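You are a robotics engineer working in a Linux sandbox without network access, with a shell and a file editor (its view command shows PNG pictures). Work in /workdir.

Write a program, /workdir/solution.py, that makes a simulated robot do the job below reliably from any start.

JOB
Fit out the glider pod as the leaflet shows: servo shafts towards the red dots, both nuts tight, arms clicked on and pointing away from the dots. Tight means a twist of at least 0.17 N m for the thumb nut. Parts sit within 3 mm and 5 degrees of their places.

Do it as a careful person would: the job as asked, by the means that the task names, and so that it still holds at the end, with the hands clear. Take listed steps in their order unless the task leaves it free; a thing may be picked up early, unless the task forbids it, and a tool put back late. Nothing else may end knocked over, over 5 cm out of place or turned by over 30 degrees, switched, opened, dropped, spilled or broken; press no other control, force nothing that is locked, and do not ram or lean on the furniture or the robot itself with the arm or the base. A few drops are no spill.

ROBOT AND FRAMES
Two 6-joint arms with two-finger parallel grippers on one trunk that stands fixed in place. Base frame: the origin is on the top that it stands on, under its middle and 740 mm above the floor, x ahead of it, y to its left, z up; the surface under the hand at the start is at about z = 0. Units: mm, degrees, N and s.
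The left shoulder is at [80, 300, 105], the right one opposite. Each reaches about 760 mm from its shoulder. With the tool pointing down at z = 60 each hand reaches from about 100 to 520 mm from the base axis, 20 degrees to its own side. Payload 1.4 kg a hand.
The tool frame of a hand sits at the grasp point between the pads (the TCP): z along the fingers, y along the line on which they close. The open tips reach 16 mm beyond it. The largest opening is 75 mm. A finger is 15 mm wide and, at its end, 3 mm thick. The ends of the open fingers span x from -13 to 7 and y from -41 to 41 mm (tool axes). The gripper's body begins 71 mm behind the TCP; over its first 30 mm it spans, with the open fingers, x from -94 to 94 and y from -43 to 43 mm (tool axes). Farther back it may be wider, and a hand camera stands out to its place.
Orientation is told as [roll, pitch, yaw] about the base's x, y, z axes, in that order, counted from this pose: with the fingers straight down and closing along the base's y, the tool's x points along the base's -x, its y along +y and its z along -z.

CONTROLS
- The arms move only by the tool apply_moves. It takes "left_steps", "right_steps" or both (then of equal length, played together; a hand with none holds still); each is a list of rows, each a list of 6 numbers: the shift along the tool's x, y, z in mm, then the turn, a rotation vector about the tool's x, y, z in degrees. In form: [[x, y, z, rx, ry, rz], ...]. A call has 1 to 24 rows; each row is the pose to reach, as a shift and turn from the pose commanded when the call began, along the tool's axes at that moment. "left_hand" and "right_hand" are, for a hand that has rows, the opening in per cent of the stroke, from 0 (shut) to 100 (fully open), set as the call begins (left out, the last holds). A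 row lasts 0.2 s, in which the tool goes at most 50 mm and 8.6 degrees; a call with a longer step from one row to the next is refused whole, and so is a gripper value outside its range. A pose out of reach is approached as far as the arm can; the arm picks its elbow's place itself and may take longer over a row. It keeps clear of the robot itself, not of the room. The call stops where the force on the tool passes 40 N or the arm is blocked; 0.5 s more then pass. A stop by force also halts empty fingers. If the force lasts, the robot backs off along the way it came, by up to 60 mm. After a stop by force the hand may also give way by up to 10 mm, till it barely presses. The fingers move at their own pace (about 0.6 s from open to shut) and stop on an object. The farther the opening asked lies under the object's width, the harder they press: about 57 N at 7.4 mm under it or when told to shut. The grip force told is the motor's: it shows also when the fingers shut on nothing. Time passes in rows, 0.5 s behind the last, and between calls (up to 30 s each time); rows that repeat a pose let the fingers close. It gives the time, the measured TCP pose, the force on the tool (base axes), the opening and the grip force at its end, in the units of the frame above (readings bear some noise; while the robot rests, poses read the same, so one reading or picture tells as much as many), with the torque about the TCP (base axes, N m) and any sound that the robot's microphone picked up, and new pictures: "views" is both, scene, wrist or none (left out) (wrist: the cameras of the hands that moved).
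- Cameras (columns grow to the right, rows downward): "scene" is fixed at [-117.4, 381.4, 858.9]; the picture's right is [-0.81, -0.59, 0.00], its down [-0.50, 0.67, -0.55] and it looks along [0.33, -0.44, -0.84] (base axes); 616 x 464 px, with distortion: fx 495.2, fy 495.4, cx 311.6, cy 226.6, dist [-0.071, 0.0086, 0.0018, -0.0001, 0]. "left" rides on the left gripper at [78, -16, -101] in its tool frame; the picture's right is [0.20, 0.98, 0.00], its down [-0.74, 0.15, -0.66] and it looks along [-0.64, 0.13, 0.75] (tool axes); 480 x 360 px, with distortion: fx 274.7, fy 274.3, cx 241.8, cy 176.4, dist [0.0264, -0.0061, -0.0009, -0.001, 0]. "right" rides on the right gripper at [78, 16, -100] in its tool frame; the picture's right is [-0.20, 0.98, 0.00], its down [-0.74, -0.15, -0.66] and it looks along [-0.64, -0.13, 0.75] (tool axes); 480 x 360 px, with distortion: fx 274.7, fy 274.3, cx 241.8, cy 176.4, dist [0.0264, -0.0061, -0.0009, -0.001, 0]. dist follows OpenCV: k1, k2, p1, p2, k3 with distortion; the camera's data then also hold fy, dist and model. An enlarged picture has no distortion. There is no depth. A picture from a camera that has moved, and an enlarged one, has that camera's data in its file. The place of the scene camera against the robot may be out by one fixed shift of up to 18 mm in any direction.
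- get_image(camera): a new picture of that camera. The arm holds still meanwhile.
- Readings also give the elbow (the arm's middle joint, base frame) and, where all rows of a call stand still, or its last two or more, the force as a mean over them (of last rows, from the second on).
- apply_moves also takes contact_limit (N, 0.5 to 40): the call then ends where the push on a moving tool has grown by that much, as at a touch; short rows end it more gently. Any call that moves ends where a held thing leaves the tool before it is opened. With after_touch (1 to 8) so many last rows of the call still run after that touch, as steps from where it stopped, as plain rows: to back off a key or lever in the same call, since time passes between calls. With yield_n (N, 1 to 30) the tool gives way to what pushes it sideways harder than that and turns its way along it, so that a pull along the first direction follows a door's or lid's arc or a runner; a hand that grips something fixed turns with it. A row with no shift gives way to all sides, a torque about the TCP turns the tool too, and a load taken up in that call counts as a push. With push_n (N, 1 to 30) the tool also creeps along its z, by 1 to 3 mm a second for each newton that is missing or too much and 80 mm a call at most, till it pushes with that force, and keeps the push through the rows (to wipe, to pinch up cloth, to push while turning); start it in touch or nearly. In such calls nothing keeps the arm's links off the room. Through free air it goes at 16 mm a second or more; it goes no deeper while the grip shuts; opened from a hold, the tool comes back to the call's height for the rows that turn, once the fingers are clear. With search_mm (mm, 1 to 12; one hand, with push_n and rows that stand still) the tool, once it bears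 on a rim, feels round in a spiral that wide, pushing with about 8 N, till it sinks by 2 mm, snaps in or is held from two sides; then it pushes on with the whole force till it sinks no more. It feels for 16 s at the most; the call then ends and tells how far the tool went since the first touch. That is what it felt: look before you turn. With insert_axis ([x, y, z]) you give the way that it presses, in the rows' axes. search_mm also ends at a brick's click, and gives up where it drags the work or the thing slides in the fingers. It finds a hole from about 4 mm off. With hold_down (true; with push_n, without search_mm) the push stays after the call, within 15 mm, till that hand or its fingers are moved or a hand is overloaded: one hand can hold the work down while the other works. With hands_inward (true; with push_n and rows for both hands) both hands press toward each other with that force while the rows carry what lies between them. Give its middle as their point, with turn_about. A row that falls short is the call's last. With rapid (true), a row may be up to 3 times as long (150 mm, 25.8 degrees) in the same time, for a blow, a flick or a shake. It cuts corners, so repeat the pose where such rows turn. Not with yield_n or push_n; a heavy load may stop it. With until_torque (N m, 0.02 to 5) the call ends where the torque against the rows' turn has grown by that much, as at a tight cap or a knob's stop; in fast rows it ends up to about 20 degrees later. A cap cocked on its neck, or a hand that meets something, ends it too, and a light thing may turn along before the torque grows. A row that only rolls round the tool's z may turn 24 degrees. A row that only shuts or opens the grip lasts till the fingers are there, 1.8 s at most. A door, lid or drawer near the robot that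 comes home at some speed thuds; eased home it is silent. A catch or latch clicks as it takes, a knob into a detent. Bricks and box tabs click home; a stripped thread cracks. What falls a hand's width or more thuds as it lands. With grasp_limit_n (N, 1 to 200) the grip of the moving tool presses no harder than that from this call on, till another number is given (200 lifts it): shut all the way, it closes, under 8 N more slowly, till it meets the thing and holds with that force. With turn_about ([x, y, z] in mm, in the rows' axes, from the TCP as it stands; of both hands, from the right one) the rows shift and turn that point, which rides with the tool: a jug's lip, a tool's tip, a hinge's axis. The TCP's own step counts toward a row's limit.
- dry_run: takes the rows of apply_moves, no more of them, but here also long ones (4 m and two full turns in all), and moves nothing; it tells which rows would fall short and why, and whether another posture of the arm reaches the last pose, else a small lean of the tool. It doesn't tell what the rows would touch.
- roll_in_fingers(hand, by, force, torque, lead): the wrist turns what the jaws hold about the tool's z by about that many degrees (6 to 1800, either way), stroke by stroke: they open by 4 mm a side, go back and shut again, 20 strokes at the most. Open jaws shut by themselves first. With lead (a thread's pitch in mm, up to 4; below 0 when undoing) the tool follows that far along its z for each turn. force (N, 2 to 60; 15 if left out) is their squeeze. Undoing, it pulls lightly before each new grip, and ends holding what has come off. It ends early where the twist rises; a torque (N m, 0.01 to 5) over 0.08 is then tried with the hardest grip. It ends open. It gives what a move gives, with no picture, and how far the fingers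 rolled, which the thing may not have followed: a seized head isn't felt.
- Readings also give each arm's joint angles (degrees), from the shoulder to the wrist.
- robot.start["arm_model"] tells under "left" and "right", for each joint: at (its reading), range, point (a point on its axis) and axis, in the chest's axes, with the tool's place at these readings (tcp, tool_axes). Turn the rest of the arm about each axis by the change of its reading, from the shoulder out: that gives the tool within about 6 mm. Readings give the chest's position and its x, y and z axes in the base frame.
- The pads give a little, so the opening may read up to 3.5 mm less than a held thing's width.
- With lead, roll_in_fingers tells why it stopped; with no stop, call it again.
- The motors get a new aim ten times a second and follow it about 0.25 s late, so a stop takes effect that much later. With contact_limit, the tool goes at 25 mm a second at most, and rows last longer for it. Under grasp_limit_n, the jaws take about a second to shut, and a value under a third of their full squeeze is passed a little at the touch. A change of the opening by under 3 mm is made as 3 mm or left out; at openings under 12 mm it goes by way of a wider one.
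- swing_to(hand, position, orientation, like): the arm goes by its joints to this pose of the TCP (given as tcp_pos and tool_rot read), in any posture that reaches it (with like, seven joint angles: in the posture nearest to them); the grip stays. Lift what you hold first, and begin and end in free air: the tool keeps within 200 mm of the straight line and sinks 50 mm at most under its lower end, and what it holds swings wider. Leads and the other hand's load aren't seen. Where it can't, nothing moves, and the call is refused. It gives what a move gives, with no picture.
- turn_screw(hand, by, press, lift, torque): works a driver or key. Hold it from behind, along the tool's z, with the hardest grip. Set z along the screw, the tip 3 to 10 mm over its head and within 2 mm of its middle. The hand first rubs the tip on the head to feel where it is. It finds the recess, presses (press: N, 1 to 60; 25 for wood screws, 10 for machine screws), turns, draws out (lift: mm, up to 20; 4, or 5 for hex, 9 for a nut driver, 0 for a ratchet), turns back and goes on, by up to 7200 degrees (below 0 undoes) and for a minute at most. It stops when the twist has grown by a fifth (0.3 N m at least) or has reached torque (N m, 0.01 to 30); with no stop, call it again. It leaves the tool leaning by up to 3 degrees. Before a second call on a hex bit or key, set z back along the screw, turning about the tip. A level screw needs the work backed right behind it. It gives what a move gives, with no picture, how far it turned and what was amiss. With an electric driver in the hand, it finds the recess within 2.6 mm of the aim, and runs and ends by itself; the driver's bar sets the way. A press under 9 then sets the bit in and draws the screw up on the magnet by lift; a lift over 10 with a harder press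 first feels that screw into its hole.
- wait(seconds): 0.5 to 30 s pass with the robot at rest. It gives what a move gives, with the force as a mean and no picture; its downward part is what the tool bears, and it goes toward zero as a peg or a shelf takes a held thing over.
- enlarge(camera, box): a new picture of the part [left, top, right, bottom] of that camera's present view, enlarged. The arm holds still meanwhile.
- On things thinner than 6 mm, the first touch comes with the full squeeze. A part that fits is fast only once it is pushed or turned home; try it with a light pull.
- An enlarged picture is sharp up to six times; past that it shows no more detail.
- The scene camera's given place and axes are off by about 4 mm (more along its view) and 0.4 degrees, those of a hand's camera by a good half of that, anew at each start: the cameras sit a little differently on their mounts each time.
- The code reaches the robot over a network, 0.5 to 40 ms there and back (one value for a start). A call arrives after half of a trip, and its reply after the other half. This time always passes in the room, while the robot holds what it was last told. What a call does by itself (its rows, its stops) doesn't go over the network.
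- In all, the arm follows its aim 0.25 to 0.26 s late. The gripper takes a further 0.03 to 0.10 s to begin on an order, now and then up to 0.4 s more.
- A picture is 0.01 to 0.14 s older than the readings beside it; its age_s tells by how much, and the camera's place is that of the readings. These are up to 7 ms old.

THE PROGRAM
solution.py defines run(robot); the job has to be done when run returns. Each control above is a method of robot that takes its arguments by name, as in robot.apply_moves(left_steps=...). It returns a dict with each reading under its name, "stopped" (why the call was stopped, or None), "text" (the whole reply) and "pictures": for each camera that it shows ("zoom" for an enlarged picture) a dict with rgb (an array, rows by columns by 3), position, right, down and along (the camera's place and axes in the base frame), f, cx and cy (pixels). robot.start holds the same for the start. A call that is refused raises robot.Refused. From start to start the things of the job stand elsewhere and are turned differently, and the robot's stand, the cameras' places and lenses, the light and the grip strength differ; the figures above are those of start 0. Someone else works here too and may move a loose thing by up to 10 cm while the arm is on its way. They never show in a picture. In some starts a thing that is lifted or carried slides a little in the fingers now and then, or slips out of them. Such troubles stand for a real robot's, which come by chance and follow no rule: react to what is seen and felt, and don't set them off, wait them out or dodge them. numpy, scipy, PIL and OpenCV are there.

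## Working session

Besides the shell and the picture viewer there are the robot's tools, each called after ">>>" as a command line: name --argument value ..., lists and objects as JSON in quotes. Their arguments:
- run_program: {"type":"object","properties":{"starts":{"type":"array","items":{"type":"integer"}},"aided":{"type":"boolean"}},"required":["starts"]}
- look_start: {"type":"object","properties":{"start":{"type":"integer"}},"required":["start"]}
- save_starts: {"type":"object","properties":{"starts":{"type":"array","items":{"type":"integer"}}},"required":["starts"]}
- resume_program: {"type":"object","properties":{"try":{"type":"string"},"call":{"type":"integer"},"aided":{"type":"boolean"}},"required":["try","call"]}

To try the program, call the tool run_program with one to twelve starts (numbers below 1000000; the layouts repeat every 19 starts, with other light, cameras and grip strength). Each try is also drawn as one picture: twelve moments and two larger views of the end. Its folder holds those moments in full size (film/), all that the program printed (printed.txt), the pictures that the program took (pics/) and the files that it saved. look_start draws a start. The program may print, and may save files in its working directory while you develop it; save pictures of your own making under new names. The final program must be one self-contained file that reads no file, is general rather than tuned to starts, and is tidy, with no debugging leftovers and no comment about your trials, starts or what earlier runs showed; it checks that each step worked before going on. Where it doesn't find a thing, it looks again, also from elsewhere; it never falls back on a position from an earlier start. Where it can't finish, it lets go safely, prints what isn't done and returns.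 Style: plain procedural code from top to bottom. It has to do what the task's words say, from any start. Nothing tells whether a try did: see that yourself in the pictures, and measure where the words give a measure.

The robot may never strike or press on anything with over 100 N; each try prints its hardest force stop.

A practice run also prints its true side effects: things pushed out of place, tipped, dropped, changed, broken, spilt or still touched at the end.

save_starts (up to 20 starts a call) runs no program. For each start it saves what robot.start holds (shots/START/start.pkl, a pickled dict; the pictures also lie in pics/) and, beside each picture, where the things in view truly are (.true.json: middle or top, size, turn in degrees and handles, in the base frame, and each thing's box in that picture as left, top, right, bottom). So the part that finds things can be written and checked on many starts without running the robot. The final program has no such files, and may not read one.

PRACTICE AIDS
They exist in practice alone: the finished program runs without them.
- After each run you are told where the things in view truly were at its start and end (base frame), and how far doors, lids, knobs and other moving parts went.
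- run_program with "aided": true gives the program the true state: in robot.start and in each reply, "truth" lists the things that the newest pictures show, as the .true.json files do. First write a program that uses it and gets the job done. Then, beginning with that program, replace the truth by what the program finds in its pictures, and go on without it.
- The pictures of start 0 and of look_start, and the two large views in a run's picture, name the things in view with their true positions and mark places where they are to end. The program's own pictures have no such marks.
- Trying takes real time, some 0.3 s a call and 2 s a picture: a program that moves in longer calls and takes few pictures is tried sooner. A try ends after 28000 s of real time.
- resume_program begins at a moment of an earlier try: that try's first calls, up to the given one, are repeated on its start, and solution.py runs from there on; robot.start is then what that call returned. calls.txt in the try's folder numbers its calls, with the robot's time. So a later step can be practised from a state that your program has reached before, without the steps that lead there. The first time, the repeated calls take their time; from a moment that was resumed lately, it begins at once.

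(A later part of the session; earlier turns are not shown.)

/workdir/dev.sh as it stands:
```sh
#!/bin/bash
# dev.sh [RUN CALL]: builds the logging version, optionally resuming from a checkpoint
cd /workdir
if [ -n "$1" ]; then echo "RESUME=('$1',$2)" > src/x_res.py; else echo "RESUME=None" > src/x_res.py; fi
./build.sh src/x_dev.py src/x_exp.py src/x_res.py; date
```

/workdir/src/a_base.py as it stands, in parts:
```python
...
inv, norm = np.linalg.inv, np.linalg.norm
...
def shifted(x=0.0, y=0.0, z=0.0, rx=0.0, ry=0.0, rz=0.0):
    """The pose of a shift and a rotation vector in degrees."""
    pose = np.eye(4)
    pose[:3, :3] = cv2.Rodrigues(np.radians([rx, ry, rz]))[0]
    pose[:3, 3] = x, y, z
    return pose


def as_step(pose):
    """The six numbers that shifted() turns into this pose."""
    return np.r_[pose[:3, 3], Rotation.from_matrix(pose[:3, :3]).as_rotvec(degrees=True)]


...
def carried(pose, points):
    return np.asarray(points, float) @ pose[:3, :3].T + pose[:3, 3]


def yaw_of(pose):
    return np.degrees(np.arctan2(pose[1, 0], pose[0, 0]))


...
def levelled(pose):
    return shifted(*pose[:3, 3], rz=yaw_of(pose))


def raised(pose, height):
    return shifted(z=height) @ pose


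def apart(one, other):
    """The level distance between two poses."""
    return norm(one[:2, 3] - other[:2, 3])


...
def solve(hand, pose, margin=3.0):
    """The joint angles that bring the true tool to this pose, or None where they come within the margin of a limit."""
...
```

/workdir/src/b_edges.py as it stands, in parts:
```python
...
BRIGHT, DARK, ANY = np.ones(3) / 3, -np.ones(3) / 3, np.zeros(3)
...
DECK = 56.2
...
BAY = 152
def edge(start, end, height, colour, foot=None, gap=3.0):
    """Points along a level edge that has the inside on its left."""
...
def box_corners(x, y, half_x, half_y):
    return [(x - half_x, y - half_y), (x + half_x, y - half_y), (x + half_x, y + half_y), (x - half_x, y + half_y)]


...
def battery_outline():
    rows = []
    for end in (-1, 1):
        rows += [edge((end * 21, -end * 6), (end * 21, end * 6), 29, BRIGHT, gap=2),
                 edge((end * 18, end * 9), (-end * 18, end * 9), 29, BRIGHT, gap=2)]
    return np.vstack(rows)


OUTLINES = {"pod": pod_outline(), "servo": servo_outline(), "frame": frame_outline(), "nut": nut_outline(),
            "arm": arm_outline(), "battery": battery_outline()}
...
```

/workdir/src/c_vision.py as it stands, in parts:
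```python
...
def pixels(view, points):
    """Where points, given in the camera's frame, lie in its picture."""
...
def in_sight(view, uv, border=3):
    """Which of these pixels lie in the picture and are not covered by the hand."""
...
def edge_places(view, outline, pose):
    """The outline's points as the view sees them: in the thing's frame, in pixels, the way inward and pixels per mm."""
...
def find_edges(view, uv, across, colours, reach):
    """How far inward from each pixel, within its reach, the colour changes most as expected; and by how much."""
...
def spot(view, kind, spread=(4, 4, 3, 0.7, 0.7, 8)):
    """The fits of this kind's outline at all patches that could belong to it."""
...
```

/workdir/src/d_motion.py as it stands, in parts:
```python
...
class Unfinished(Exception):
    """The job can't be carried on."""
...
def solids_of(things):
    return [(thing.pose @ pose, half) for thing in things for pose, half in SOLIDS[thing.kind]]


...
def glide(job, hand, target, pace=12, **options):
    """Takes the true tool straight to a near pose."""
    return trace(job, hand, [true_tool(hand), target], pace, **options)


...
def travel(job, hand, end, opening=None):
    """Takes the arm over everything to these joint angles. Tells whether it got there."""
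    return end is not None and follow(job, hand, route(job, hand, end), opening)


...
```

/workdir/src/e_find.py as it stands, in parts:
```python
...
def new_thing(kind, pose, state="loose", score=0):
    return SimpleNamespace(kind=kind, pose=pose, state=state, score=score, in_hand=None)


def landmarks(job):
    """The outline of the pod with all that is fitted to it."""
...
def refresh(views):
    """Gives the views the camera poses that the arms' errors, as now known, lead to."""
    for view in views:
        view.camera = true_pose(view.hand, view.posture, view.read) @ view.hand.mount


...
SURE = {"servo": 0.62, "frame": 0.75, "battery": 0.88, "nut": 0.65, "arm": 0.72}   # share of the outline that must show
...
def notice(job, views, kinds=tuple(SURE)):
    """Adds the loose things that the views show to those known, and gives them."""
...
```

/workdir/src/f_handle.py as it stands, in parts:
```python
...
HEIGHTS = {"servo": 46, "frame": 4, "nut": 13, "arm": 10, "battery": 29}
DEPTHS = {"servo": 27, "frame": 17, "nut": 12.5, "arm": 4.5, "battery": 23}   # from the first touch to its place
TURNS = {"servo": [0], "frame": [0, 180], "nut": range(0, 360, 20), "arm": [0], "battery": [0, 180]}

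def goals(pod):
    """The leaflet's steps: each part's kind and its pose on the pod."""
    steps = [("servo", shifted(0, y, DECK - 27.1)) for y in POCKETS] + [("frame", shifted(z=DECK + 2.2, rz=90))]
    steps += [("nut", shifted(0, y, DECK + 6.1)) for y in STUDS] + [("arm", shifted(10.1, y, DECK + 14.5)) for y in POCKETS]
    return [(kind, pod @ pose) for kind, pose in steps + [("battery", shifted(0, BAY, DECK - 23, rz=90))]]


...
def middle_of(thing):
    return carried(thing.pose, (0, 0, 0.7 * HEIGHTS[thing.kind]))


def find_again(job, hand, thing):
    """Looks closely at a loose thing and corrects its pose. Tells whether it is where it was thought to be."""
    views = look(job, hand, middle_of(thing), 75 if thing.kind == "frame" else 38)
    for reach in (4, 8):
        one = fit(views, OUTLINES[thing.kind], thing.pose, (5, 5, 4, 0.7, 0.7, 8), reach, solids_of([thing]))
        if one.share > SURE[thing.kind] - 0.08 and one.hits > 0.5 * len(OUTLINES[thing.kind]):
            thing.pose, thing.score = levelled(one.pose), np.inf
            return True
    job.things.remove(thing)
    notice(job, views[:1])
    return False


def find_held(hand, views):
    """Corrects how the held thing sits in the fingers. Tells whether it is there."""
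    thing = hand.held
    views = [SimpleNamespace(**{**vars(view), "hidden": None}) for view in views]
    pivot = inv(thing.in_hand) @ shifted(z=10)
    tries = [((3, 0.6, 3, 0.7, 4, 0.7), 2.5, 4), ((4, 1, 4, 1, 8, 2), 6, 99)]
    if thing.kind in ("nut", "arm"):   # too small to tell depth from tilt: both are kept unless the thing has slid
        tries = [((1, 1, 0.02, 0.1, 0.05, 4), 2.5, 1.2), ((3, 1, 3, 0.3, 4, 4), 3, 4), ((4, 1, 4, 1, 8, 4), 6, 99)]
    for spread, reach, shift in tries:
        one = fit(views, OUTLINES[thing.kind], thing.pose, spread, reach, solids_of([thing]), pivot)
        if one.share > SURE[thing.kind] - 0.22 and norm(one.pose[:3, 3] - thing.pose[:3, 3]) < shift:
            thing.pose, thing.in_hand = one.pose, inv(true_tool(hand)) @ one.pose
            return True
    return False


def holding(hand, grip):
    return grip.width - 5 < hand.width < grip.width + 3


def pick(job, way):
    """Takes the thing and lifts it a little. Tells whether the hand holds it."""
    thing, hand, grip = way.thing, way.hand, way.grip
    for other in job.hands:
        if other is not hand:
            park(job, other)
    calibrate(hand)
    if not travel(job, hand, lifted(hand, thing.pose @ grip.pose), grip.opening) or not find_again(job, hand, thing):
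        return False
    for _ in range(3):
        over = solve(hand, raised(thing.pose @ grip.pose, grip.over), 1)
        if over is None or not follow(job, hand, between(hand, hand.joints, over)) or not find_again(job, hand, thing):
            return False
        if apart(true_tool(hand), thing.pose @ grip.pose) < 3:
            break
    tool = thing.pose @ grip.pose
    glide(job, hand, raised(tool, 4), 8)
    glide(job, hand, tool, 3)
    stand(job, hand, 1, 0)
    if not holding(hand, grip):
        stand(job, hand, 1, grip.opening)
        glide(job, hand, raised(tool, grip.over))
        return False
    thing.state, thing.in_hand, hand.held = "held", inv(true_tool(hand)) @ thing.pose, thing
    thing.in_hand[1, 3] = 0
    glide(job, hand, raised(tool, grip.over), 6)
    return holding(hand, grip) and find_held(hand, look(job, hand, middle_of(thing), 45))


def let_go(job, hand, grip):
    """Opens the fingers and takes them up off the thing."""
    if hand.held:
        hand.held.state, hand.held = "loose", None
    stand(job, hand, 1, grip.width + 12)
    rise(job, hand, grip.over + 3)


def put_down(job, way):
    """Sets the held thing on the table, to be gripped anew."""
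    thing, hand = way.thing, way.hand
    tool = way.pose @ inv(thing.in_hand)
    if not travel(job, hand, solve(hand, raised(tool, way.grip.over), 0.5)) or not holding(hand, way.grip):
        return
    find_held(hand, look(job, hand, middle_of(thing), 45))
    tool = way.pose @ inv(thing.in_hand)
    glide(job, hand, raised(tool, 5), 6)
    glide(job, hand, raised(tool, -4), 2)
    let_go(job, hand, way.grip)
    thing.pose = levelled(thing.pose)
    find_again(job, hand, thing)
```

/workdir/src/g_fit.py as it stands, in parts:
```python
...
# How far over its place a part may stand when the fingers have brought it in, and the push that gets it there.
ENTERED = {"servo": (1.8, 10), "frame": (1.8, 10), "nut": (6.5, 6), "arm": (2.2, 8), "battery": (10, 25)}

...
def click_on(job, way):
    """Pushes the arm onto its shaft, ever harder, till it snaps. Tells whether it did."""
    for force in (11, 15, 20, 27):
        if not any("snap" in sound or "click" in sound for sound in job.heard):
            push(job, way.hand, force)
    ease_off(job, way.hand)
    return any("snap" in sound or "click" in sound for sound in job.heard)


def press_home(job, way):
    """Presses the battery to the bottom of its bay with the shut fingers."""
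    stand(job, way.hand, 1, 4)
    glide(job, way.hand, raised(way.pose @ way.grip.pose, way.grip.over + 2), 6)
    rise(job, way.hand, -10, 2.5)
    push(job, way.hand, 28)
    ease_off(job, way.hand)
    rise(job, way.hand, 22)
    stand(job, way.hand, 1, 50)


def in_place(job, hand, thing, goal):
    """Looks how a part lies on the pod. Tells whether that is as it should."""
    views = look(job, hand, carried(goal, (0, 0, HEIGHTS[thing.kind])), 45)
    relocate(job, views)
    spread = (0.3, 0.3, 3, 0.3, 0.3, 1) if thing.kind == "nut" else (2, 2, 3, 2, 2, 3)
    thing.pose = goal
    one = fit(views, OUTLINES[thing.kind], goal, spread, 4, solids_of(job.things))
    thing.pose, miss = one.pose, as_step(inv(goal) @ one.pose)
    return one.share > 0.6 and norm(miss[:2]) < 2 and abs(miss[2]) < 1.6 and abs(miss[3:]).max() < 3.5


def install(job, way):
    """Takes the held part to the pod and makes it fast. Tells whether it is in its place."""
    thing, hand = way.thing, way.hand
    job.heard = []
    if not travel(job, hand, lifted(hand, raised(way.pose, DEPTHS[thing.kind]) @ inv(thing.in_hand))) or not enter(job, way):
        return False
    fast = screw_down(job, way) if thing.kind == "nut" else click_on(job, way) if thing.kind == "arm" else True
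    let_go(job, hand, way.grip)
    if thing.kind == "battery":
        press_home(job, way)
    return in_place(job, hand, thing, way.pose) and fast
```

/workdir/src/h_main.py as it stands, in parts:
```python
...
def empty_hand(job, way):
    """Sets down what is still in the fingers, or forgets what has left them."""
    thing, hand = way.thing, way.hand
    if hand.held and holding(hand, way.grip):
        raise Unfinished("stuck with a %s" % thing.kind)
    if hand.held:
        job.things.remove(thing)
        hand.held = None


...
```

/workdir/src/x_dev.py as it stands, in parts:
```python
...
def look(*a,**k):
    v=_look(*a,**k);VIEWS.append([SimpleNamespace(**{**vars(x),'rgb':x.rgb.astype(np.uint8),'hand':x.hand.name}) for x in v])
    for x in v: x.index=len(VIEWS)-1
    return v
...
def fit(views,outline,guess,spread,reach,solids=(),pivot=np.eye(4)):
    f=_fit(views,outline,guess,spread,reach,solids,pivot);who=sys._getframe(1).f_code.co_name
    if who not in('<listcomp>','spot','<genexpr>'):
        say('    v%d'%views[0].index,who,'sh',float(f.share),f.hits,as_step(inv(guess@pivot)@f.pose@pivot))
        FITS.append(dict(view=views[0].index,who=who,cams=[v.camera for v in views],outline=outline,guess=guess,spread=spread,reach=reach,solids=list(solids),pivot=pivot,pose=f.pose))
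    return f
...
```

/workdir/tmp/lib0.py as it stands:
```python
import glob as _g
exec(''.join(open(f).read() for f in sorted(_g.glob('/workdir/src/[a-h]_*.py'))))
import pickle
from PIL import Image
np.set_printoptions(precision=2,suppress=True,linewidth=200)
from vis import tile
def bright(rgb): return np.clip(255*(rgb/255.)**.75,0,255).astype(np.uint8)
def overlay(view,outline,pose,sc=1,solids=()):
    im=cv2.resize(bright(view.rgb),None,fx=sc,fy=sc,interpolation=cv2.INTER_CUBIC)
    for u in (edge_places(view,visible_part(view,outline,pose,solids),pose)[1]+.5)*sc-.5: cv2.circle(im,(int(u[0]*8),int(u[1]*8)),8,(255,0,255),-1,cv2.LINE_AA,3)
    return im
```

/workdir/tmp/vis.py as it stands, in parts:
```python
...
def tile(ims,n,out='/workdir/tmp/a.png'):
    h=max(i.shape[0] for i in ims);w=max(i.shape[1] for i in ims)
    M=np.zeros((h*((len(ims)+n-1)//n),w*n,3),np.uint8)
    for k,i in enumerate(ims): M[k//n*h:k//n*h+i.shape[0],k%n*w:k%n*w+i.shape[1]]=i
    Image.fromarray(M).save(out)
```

View /workdir/tmp/a.png

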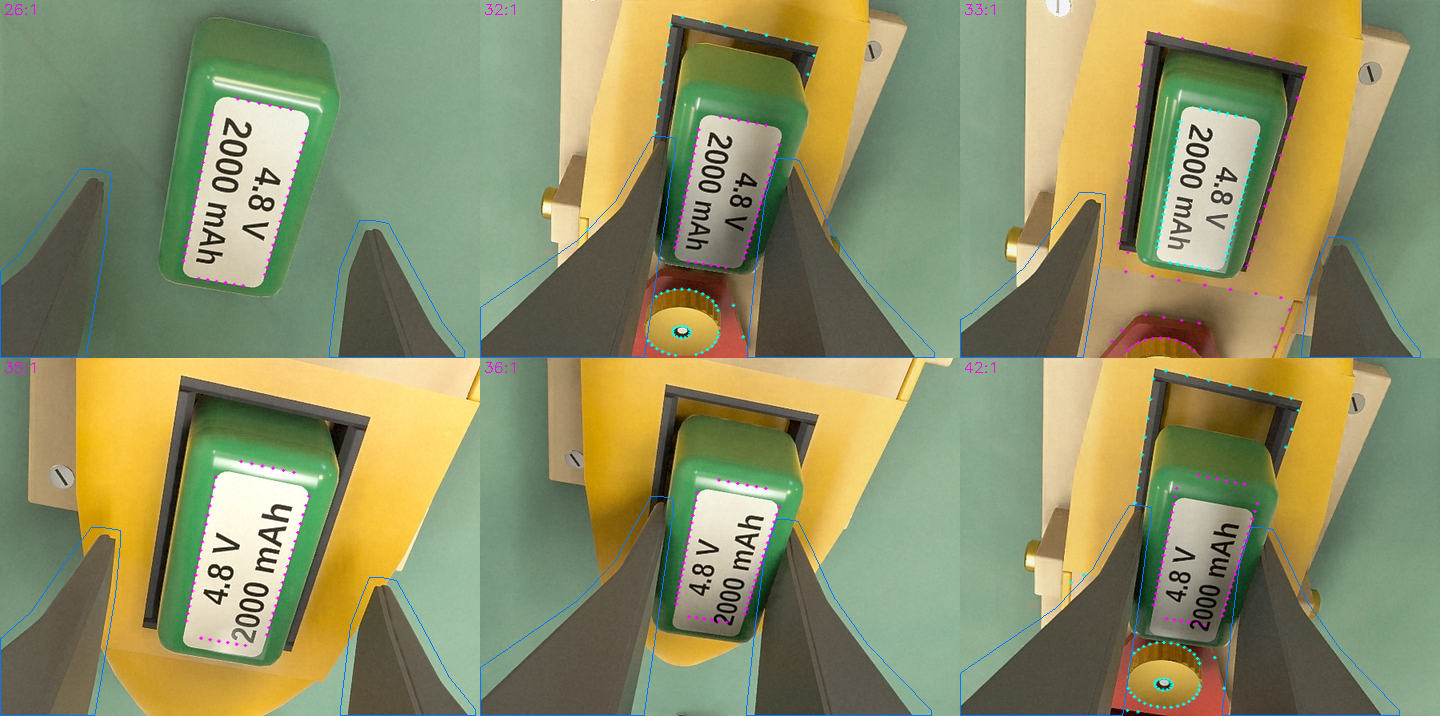

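```bash
cd /workdir/tmp; cat > t_bay.py <<'EOF'
from lib0 import *
V,F,job=pickle.load(open('/workdir/runs/012_start1/views.pkl','rb'))
out=[]
P=job.pod.pose
c=[]
for i,vs in enumerate(V[:40]):
    v=vs[0];v.hand=job.hands[v.hand=='right'];refresh([v])
    p=carried(inv(v.camera)@P,(0,BAY,DECK));u=pixels(v,p)
    if p[2]>0 and 60<u[0]<420 and 50<u[1]<300 and in_sight(v,u): c.append((p[2],i,u))
for d,i,u in sorted(c,key=lambda a:a[0])[:6]:
    v=V[i][0];v.rgb=v.rgb.astype(np.float32)
    pose=fit([v],OUTLINES['pod'],P,(3,3,3,1,1,1),3).pose
    S=4;x0,y0=int(u[0]-60),int(u[1]-45)
    im=cv2.resize(bright(v.rgb)[y0:y0+90,x0:x0+120],None,fx=S,fy=S,interpolation=cv2.INTER_CUBIC)
    for z,col in((DECK,(255,0,255)),(DECK-17,(0,255,255)),(DECK-23,(255,0,0))):
        q=(pixels(v,carried(inv(v.camera)@pose,[(x,y,z) for x,y in box_corners(0,BAY,15.7,27.3)]))-(x0,y0)+.5)*S
        cv2.polylines(im,[q.astype(np.int32)],True,col,1,cv2.LINE_AA)
    out.append(im)
tile(out,3)
EOF
python t_bay.py; python -c "
from PIL import Image
a=Image.open('/workdir/runs/003_start1/pics/004_zoom.png').crop((90,150,330,290)).resize((1200,700),Image.LANCZOS);a.save('b.png')"
```

```text
(no output)
```

View /workdir/tmp/a.png

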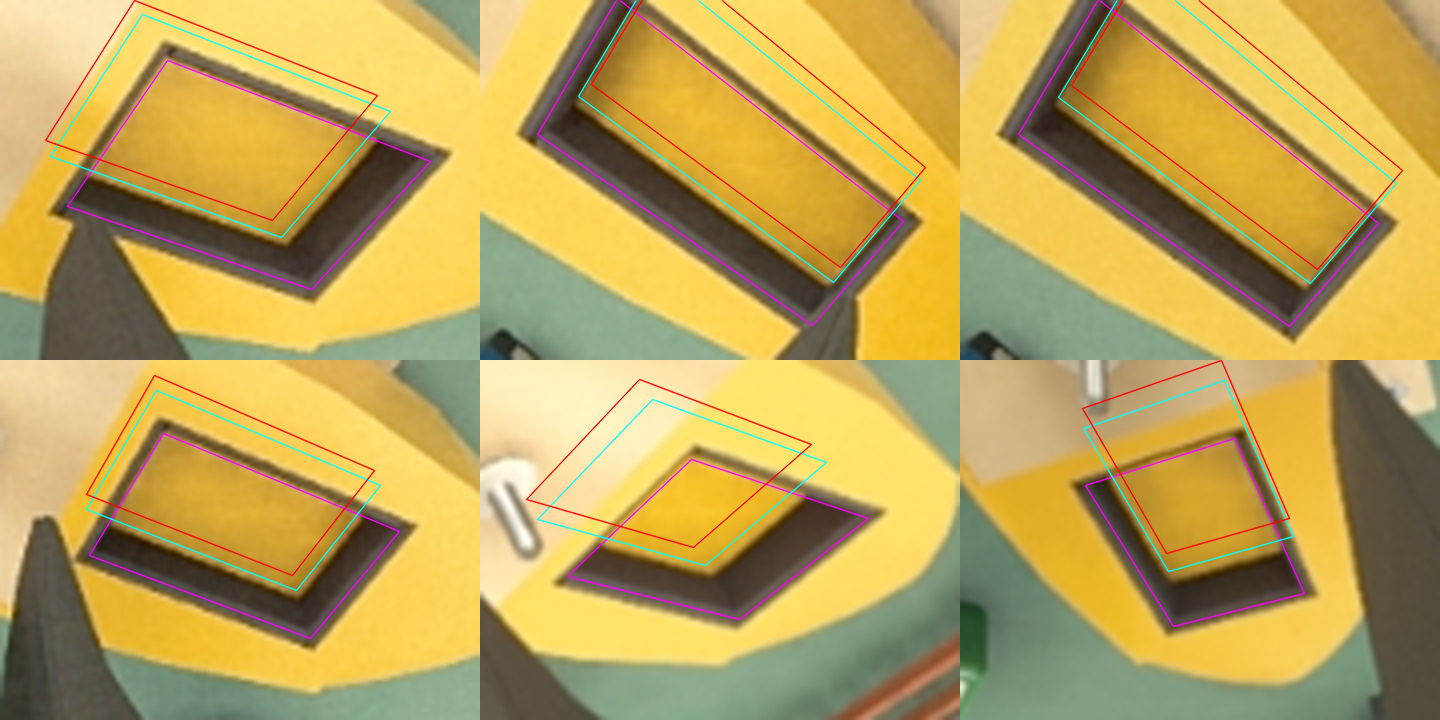

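View /workdir/tmp/b.png

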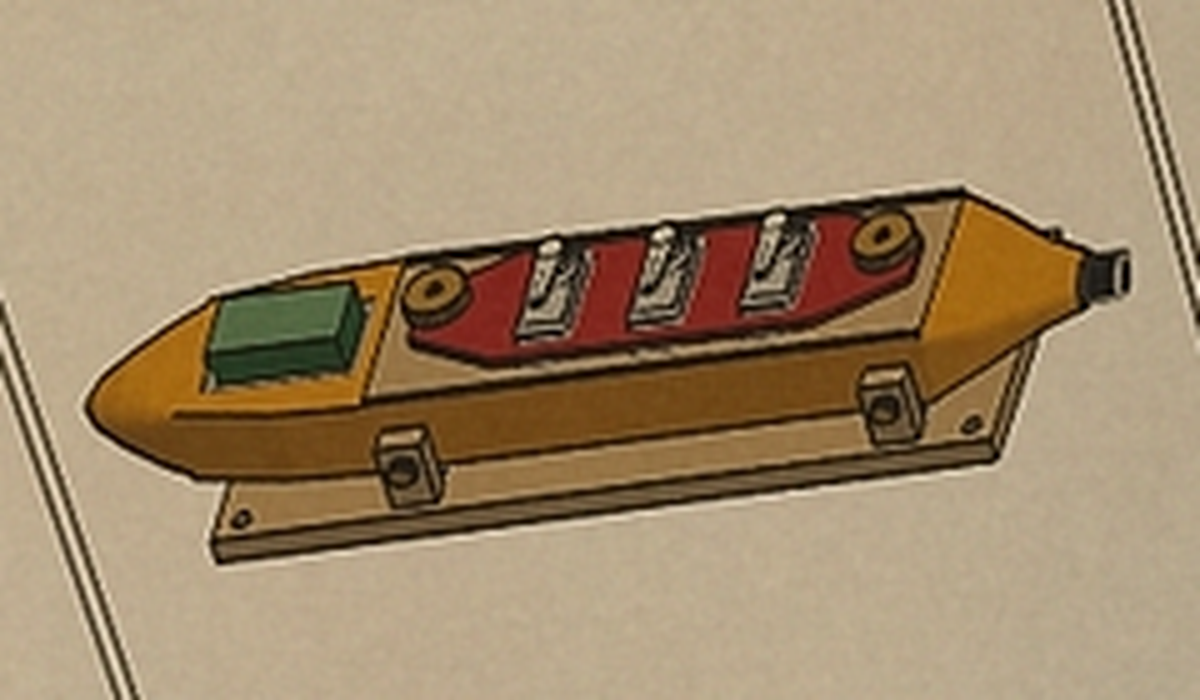

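```bash
cd /workdir/tmp; cat > t_bat.py <<'EOF'
from lib0 import *
V,F,job=pickle.load(open('/workdir/runs/019_start1/views.pkl','rb'))
job.things=[t for t in job.things if t.state=='fitted']
views=[]
for i in(33,34,35):
    f=[f for f in F if f['view']==i][-1];vs=V[i]
    for v,c in zip(vs,f['cams']): v.camera=c;v.rgb=v.rgb.astype(np.float32)
    B=new_thing('battery',job.pod.pose@shifted(0,BAY,DECK-16,rz=90))
    p=fit(vs,landmarks(job),job.pod.pose,(3,3,3,1,1,1),3,solids_of(job.things+[B]));print(i,p.share,p.hits,as_step(inv(job.pod.pose)@p.pose))
    for v in vs: v.camera=job.pod.pose@inv(p.pose)@v.camera
    views+=vs
def ol(a,b):
    rows=[]
    for end in (-1, 1):
        rows += [edge((end * a, -end * 6), (end * a, end * 6), 29, BRIGHT, gap=1),edge((end * 18, end * b), (-end * 18, end * b), 29, BRIGHT, gap=2)]
    return np.vstack(rows)
def res(views,o,pose):
    r=[]
    for v in views:
        pts,uv,ac,zoom=edge_places(v,o,pose);off,rise=find_edges(v,uv,ac,o[:,10:13],np.maximum(zoom*.8,2));r.append(off/zoom)
    return np.array(r)
o=ol(21,9)
g=fit(views,o,B.pose@shifted(.5),(3,3,3,.01,.01,3),1.5);print(g.share,as_step(inv(B.pose)@g.pose))
r=res(views,o,g.pose);n=[12,18,12,18];print([[round(float(np.median(x)),2) for x in np.split(q,np.cumsum(n)[:-1])] for q in r])
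for i in(25,26,27,32):
    f=[f for f in F if f['view']==i][0];vs=V[i]
    for v,c in zip(vs,f['cams']): v.camera=c;v.rgb=v.rgb.astype(np.float32);v.hidden=None
    for a,b in((21,9),(20.7,9),(20.5,9),(21,8.8),(20.8,9.1)):
        g=fit(vs,ol(a,b),f['pose'],(3,3,3,3,3,3),1.5);print(i,a,b,as_step(inv(levelled(f['pose']))@g.pose),g.pose[2,3].round(2))
EOF
OMP_NUM_THREADS=1 python t_bat.py
```

```text
33 0.8651685393258427 308 [ 0.07  0.09 -0.03  0.05 -0.06  0.01]
34 0.8118811881188119 82 [ 0.15  1.32  0.93 -0.07  0.06  0.21]
35 0.86 86 [-0.57  0.43  1.6  -0.28 -0.53 -0.09]
0.7944444444444444 [-0.57 -0.41 -0.15 -0.    0.   -0.  ]
[[-0.22, -0.11, -0.24, 0.25], [-0.29, -0.25, -0.21, 0.41], [-0.02, 0.07, 0.22, 0.07], [0.05, 0.24, -0.04, -0.09], [-0.12, 0.01, -0.14, 0.13], [-0.06, 0.15, 0.28, -0.04]]
25 21 9 [ 1.04 -0.01 -1.09 -0.69 -2.3  -0.13] -2.66
25 20.7 9 [ 1.67 -0.44 -0.55 -1.42 -4.11 -0.4 ] -2.11
25 20.5 9 [ 2.06 -0.81 -0.07 -2.05 -5.34 -0.61] -1.63
25 21 8.8 [-1.44  0.19  2.07  0.4   0.11  0.17] 0.5
25 20.8 9.1 [ 2.52 -0.6  -1.98 -2.05 -4.59 -0.52] -3.54
26 21 9 [ 0.57  0.05 -0.5  -0.29 -1.87 -0.06] -1.73
26 20.7 9 [ 1.03 -0.15 -0.28 -0.62 -3.17 -0.26] -1.51
26 20.5 9 [ 1.31 -0.31 -0.08 -0.88 -4.05 -0.41] -1.31
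26 21 8.8 [-1.75  0.05  1.89  0.33 -0.03  0.21] 0.67
26 20.8 9.1 [ 2.01 -0.14 -1.48 -0.9  -3.68 -0.37] -2.7
27 21 9 [ 0.05  0.03 -0.04  0.31 -1.43 -0.02] 10.93
27 20.7 9 [ 0.44 -0.12  0.1   0.04 -2.53 -0.21] 11.08
27 20.5 9 [ 0.68 -0.26  0.24 -0.19 -3.29 -0.36] 11.21
27 21 8.8 [-2.14 -0.06  2.02  0.76  0.18  0.24] 12.99
27 20.8 9.1 [ 1.37 -0.08 -0.91 -0.19 -2.96 -0.29] 10.06
32 21 9 [-0.15 -0.24  0.13 -0.56  0.17  0.02] 58.33
32 20.7 9 [ 0.22 -0.43  0.28 -0.88 -0.92 -0.16] 58.49
32 20.5 9 [ 0.48 -0.55  0.39 -1.1  -1.69 -0.29] 58.6
32 21 8.8 [-2.28 -0.32  2.24 -0.09  1.76  0.26] 60.44
32 20.8 9.1 [ 1.14 -0.38 -0.77 -1.1  -1.36 -0.24] 57.43
```

```bash
cd /workdir
python - <<'EOF'
p='/workdir/src/b_edges.py';s=open(p).read()
s=s.replace("edge((end * 21, -end * 6), (end * 21, end * 6), 29, BRIGHT, gap=2)","edge((end * 21, -end * 6), (end * 21, end * 6), 29, BRIGHT, gap=1.2)").replace("edge((end * 18, end * 9), (-end * 18, end * 9), 29, BRIGHT, gap=2)","edge((end * 18, end * 8.85), (-end * 18, end * 8.85), 29, BRIGHT, gap=2.5)")
open(p,'w').write(s)
p='/workdir/src/f_handle.py';s=open(p).read()
s=s.replace("DECK - 23, rz=90","DECK - 16, rz=90").replace('"battery": 23}','"battery": 16}')
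a=s.index("def find_again(");b=s.index("def find_held(")
s=s[:a]+'''def find_again(job, hand, thing):
    """Looks closely at a loose thing and corrects its pose. Tells whether it is where it was thought to be."""
    views = look(job, hand, middle_of(thing), 75 if thing.kind == "frame" else 38)
    guesses = [(thing.pose, 4), (thing.pose, 8)]
    guesses += [(levelled(one.pose), 2) for one in spot(views[0], thing.kind)
                if apart(one.pose, thing.pose) < 10 and abs(yaw_of(inv(one.pose) @ thing.pose)) % 180 < 15]
    fits = [fit(views, OUTLINES[thing.kind], guess, (5, 5, 4, 0.05, 0.05, 8), reach, solids_of([thing]))
            for guess, reach in guesses]
    best = max(fits, key=lambda one: one.hits)
    if best.share > SURE[thing.kind] - 0.08 and best.hits > 0.5 * len(OUTLINES[thing.kind]):
        thing.pose, thing.score = levelled(best.pose), np.inf
        return True
    job.things.remove(thing)
    notice(job, views[:1])
    return False


'''+s[b:]
s=s.replace('''if thing.kind in ("nut", "arm"):   # too small to tell depth from tilt: both are kept unless the thing has slid''','''if thing.kind in FLAT:''')
s=s.replace('''TURNS = {''','''FLAT = ("nut", "arm", "battery")   # one view can't tell their depth from their tilt: both are kept unless they have slid
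TURNS = {''')
s=s.replace('''    tool = thing.pose @ grip.pose
    glide(job, hand, raised(tool, 4), 8)''','''    way.origin, tool = thing.pose, thing.pose @ grip.pose
    glide(job, hand, raised(tool, 4), 8)''')
a=s.index("def put_down(")
s=s[:a]+'''def put_down(job, way, pose):
    """Sets the held thing down at this pose."""
    thing, hand = way.thing, way.hand
    if not travel(job, hand, solve(hand, raised(pose @ way.grip.pose, way.grip.over), 0.5)) or not holding(hand, way.grip):
        return
    find_held(hand, look(job, hand, middle_of(thing), 45))
    tool = pose @ inv(thing.in_hand)
    glide(job, hand, raised(tool, 5), 6)
    glide(job, hand, raised(tool, -4), 2)
    let_go(job, hand, way.grip)
    thing.pose = levelled(thing.pose)
    find_again(job, hand, thing)
'''
open(p,'w').write(s)
p='/workdir/src/g_fit.py';s=open(p).read()
s=s.replace('"battery": (10, 25)}','"battery": (2, 10)}')
a=s.index("def press_home(");b=s.index("def in_place(")
s=s[:a]+s[b:]
s=s.replace('''    if thing.kind == "battery":
        press_home(job, way)
''','')
s=s.replace('''    spread = (0.3, 0.3, 3, 0.3, 0.3, 1) if thing.kind == "nut" else (2, 2, 3, 2, 2, 3)
''','''    play, tilt = 0.1 if thing.kind in ("nut", "arm") else 2, 0.1 if thing.kind in FLAT else 2
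''').replace("goal, spread, 4, solids_of(job.things))","goal, (play, play, 3, tilt, tilt, 3), 3, solids_of(job.things))")
s=s.replace("norm(miss[:2]) < 2 and abs(miss[2]) < 1.6","norm(miss[:2]) < 2.5 and -2.5 < miss[2] < 1.6")
s=s.replace("for force in (11, 15, 20, 27):","for force in (14, 20, 26, 32):")
open(p,'w').write(s)
p='/workdir/src/h_main.py';s=open(p).read()
s=s.replace('''        raise Unfinished("stuck with a %s" % thing.kind)
''','''        put_down(job, way, way.origin)
    if hand.held and holding(hand, way.grip):
        raise Unfinished("stuck with a %s" % thing.kind)
''').replace("put_down(job, way)\n","put_down(job, way, way.pose)\n")
open(p,'w').write(s)
EOF
./dev.sh
```

```text
1322 solution.py
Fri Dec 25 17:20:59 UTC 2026
```

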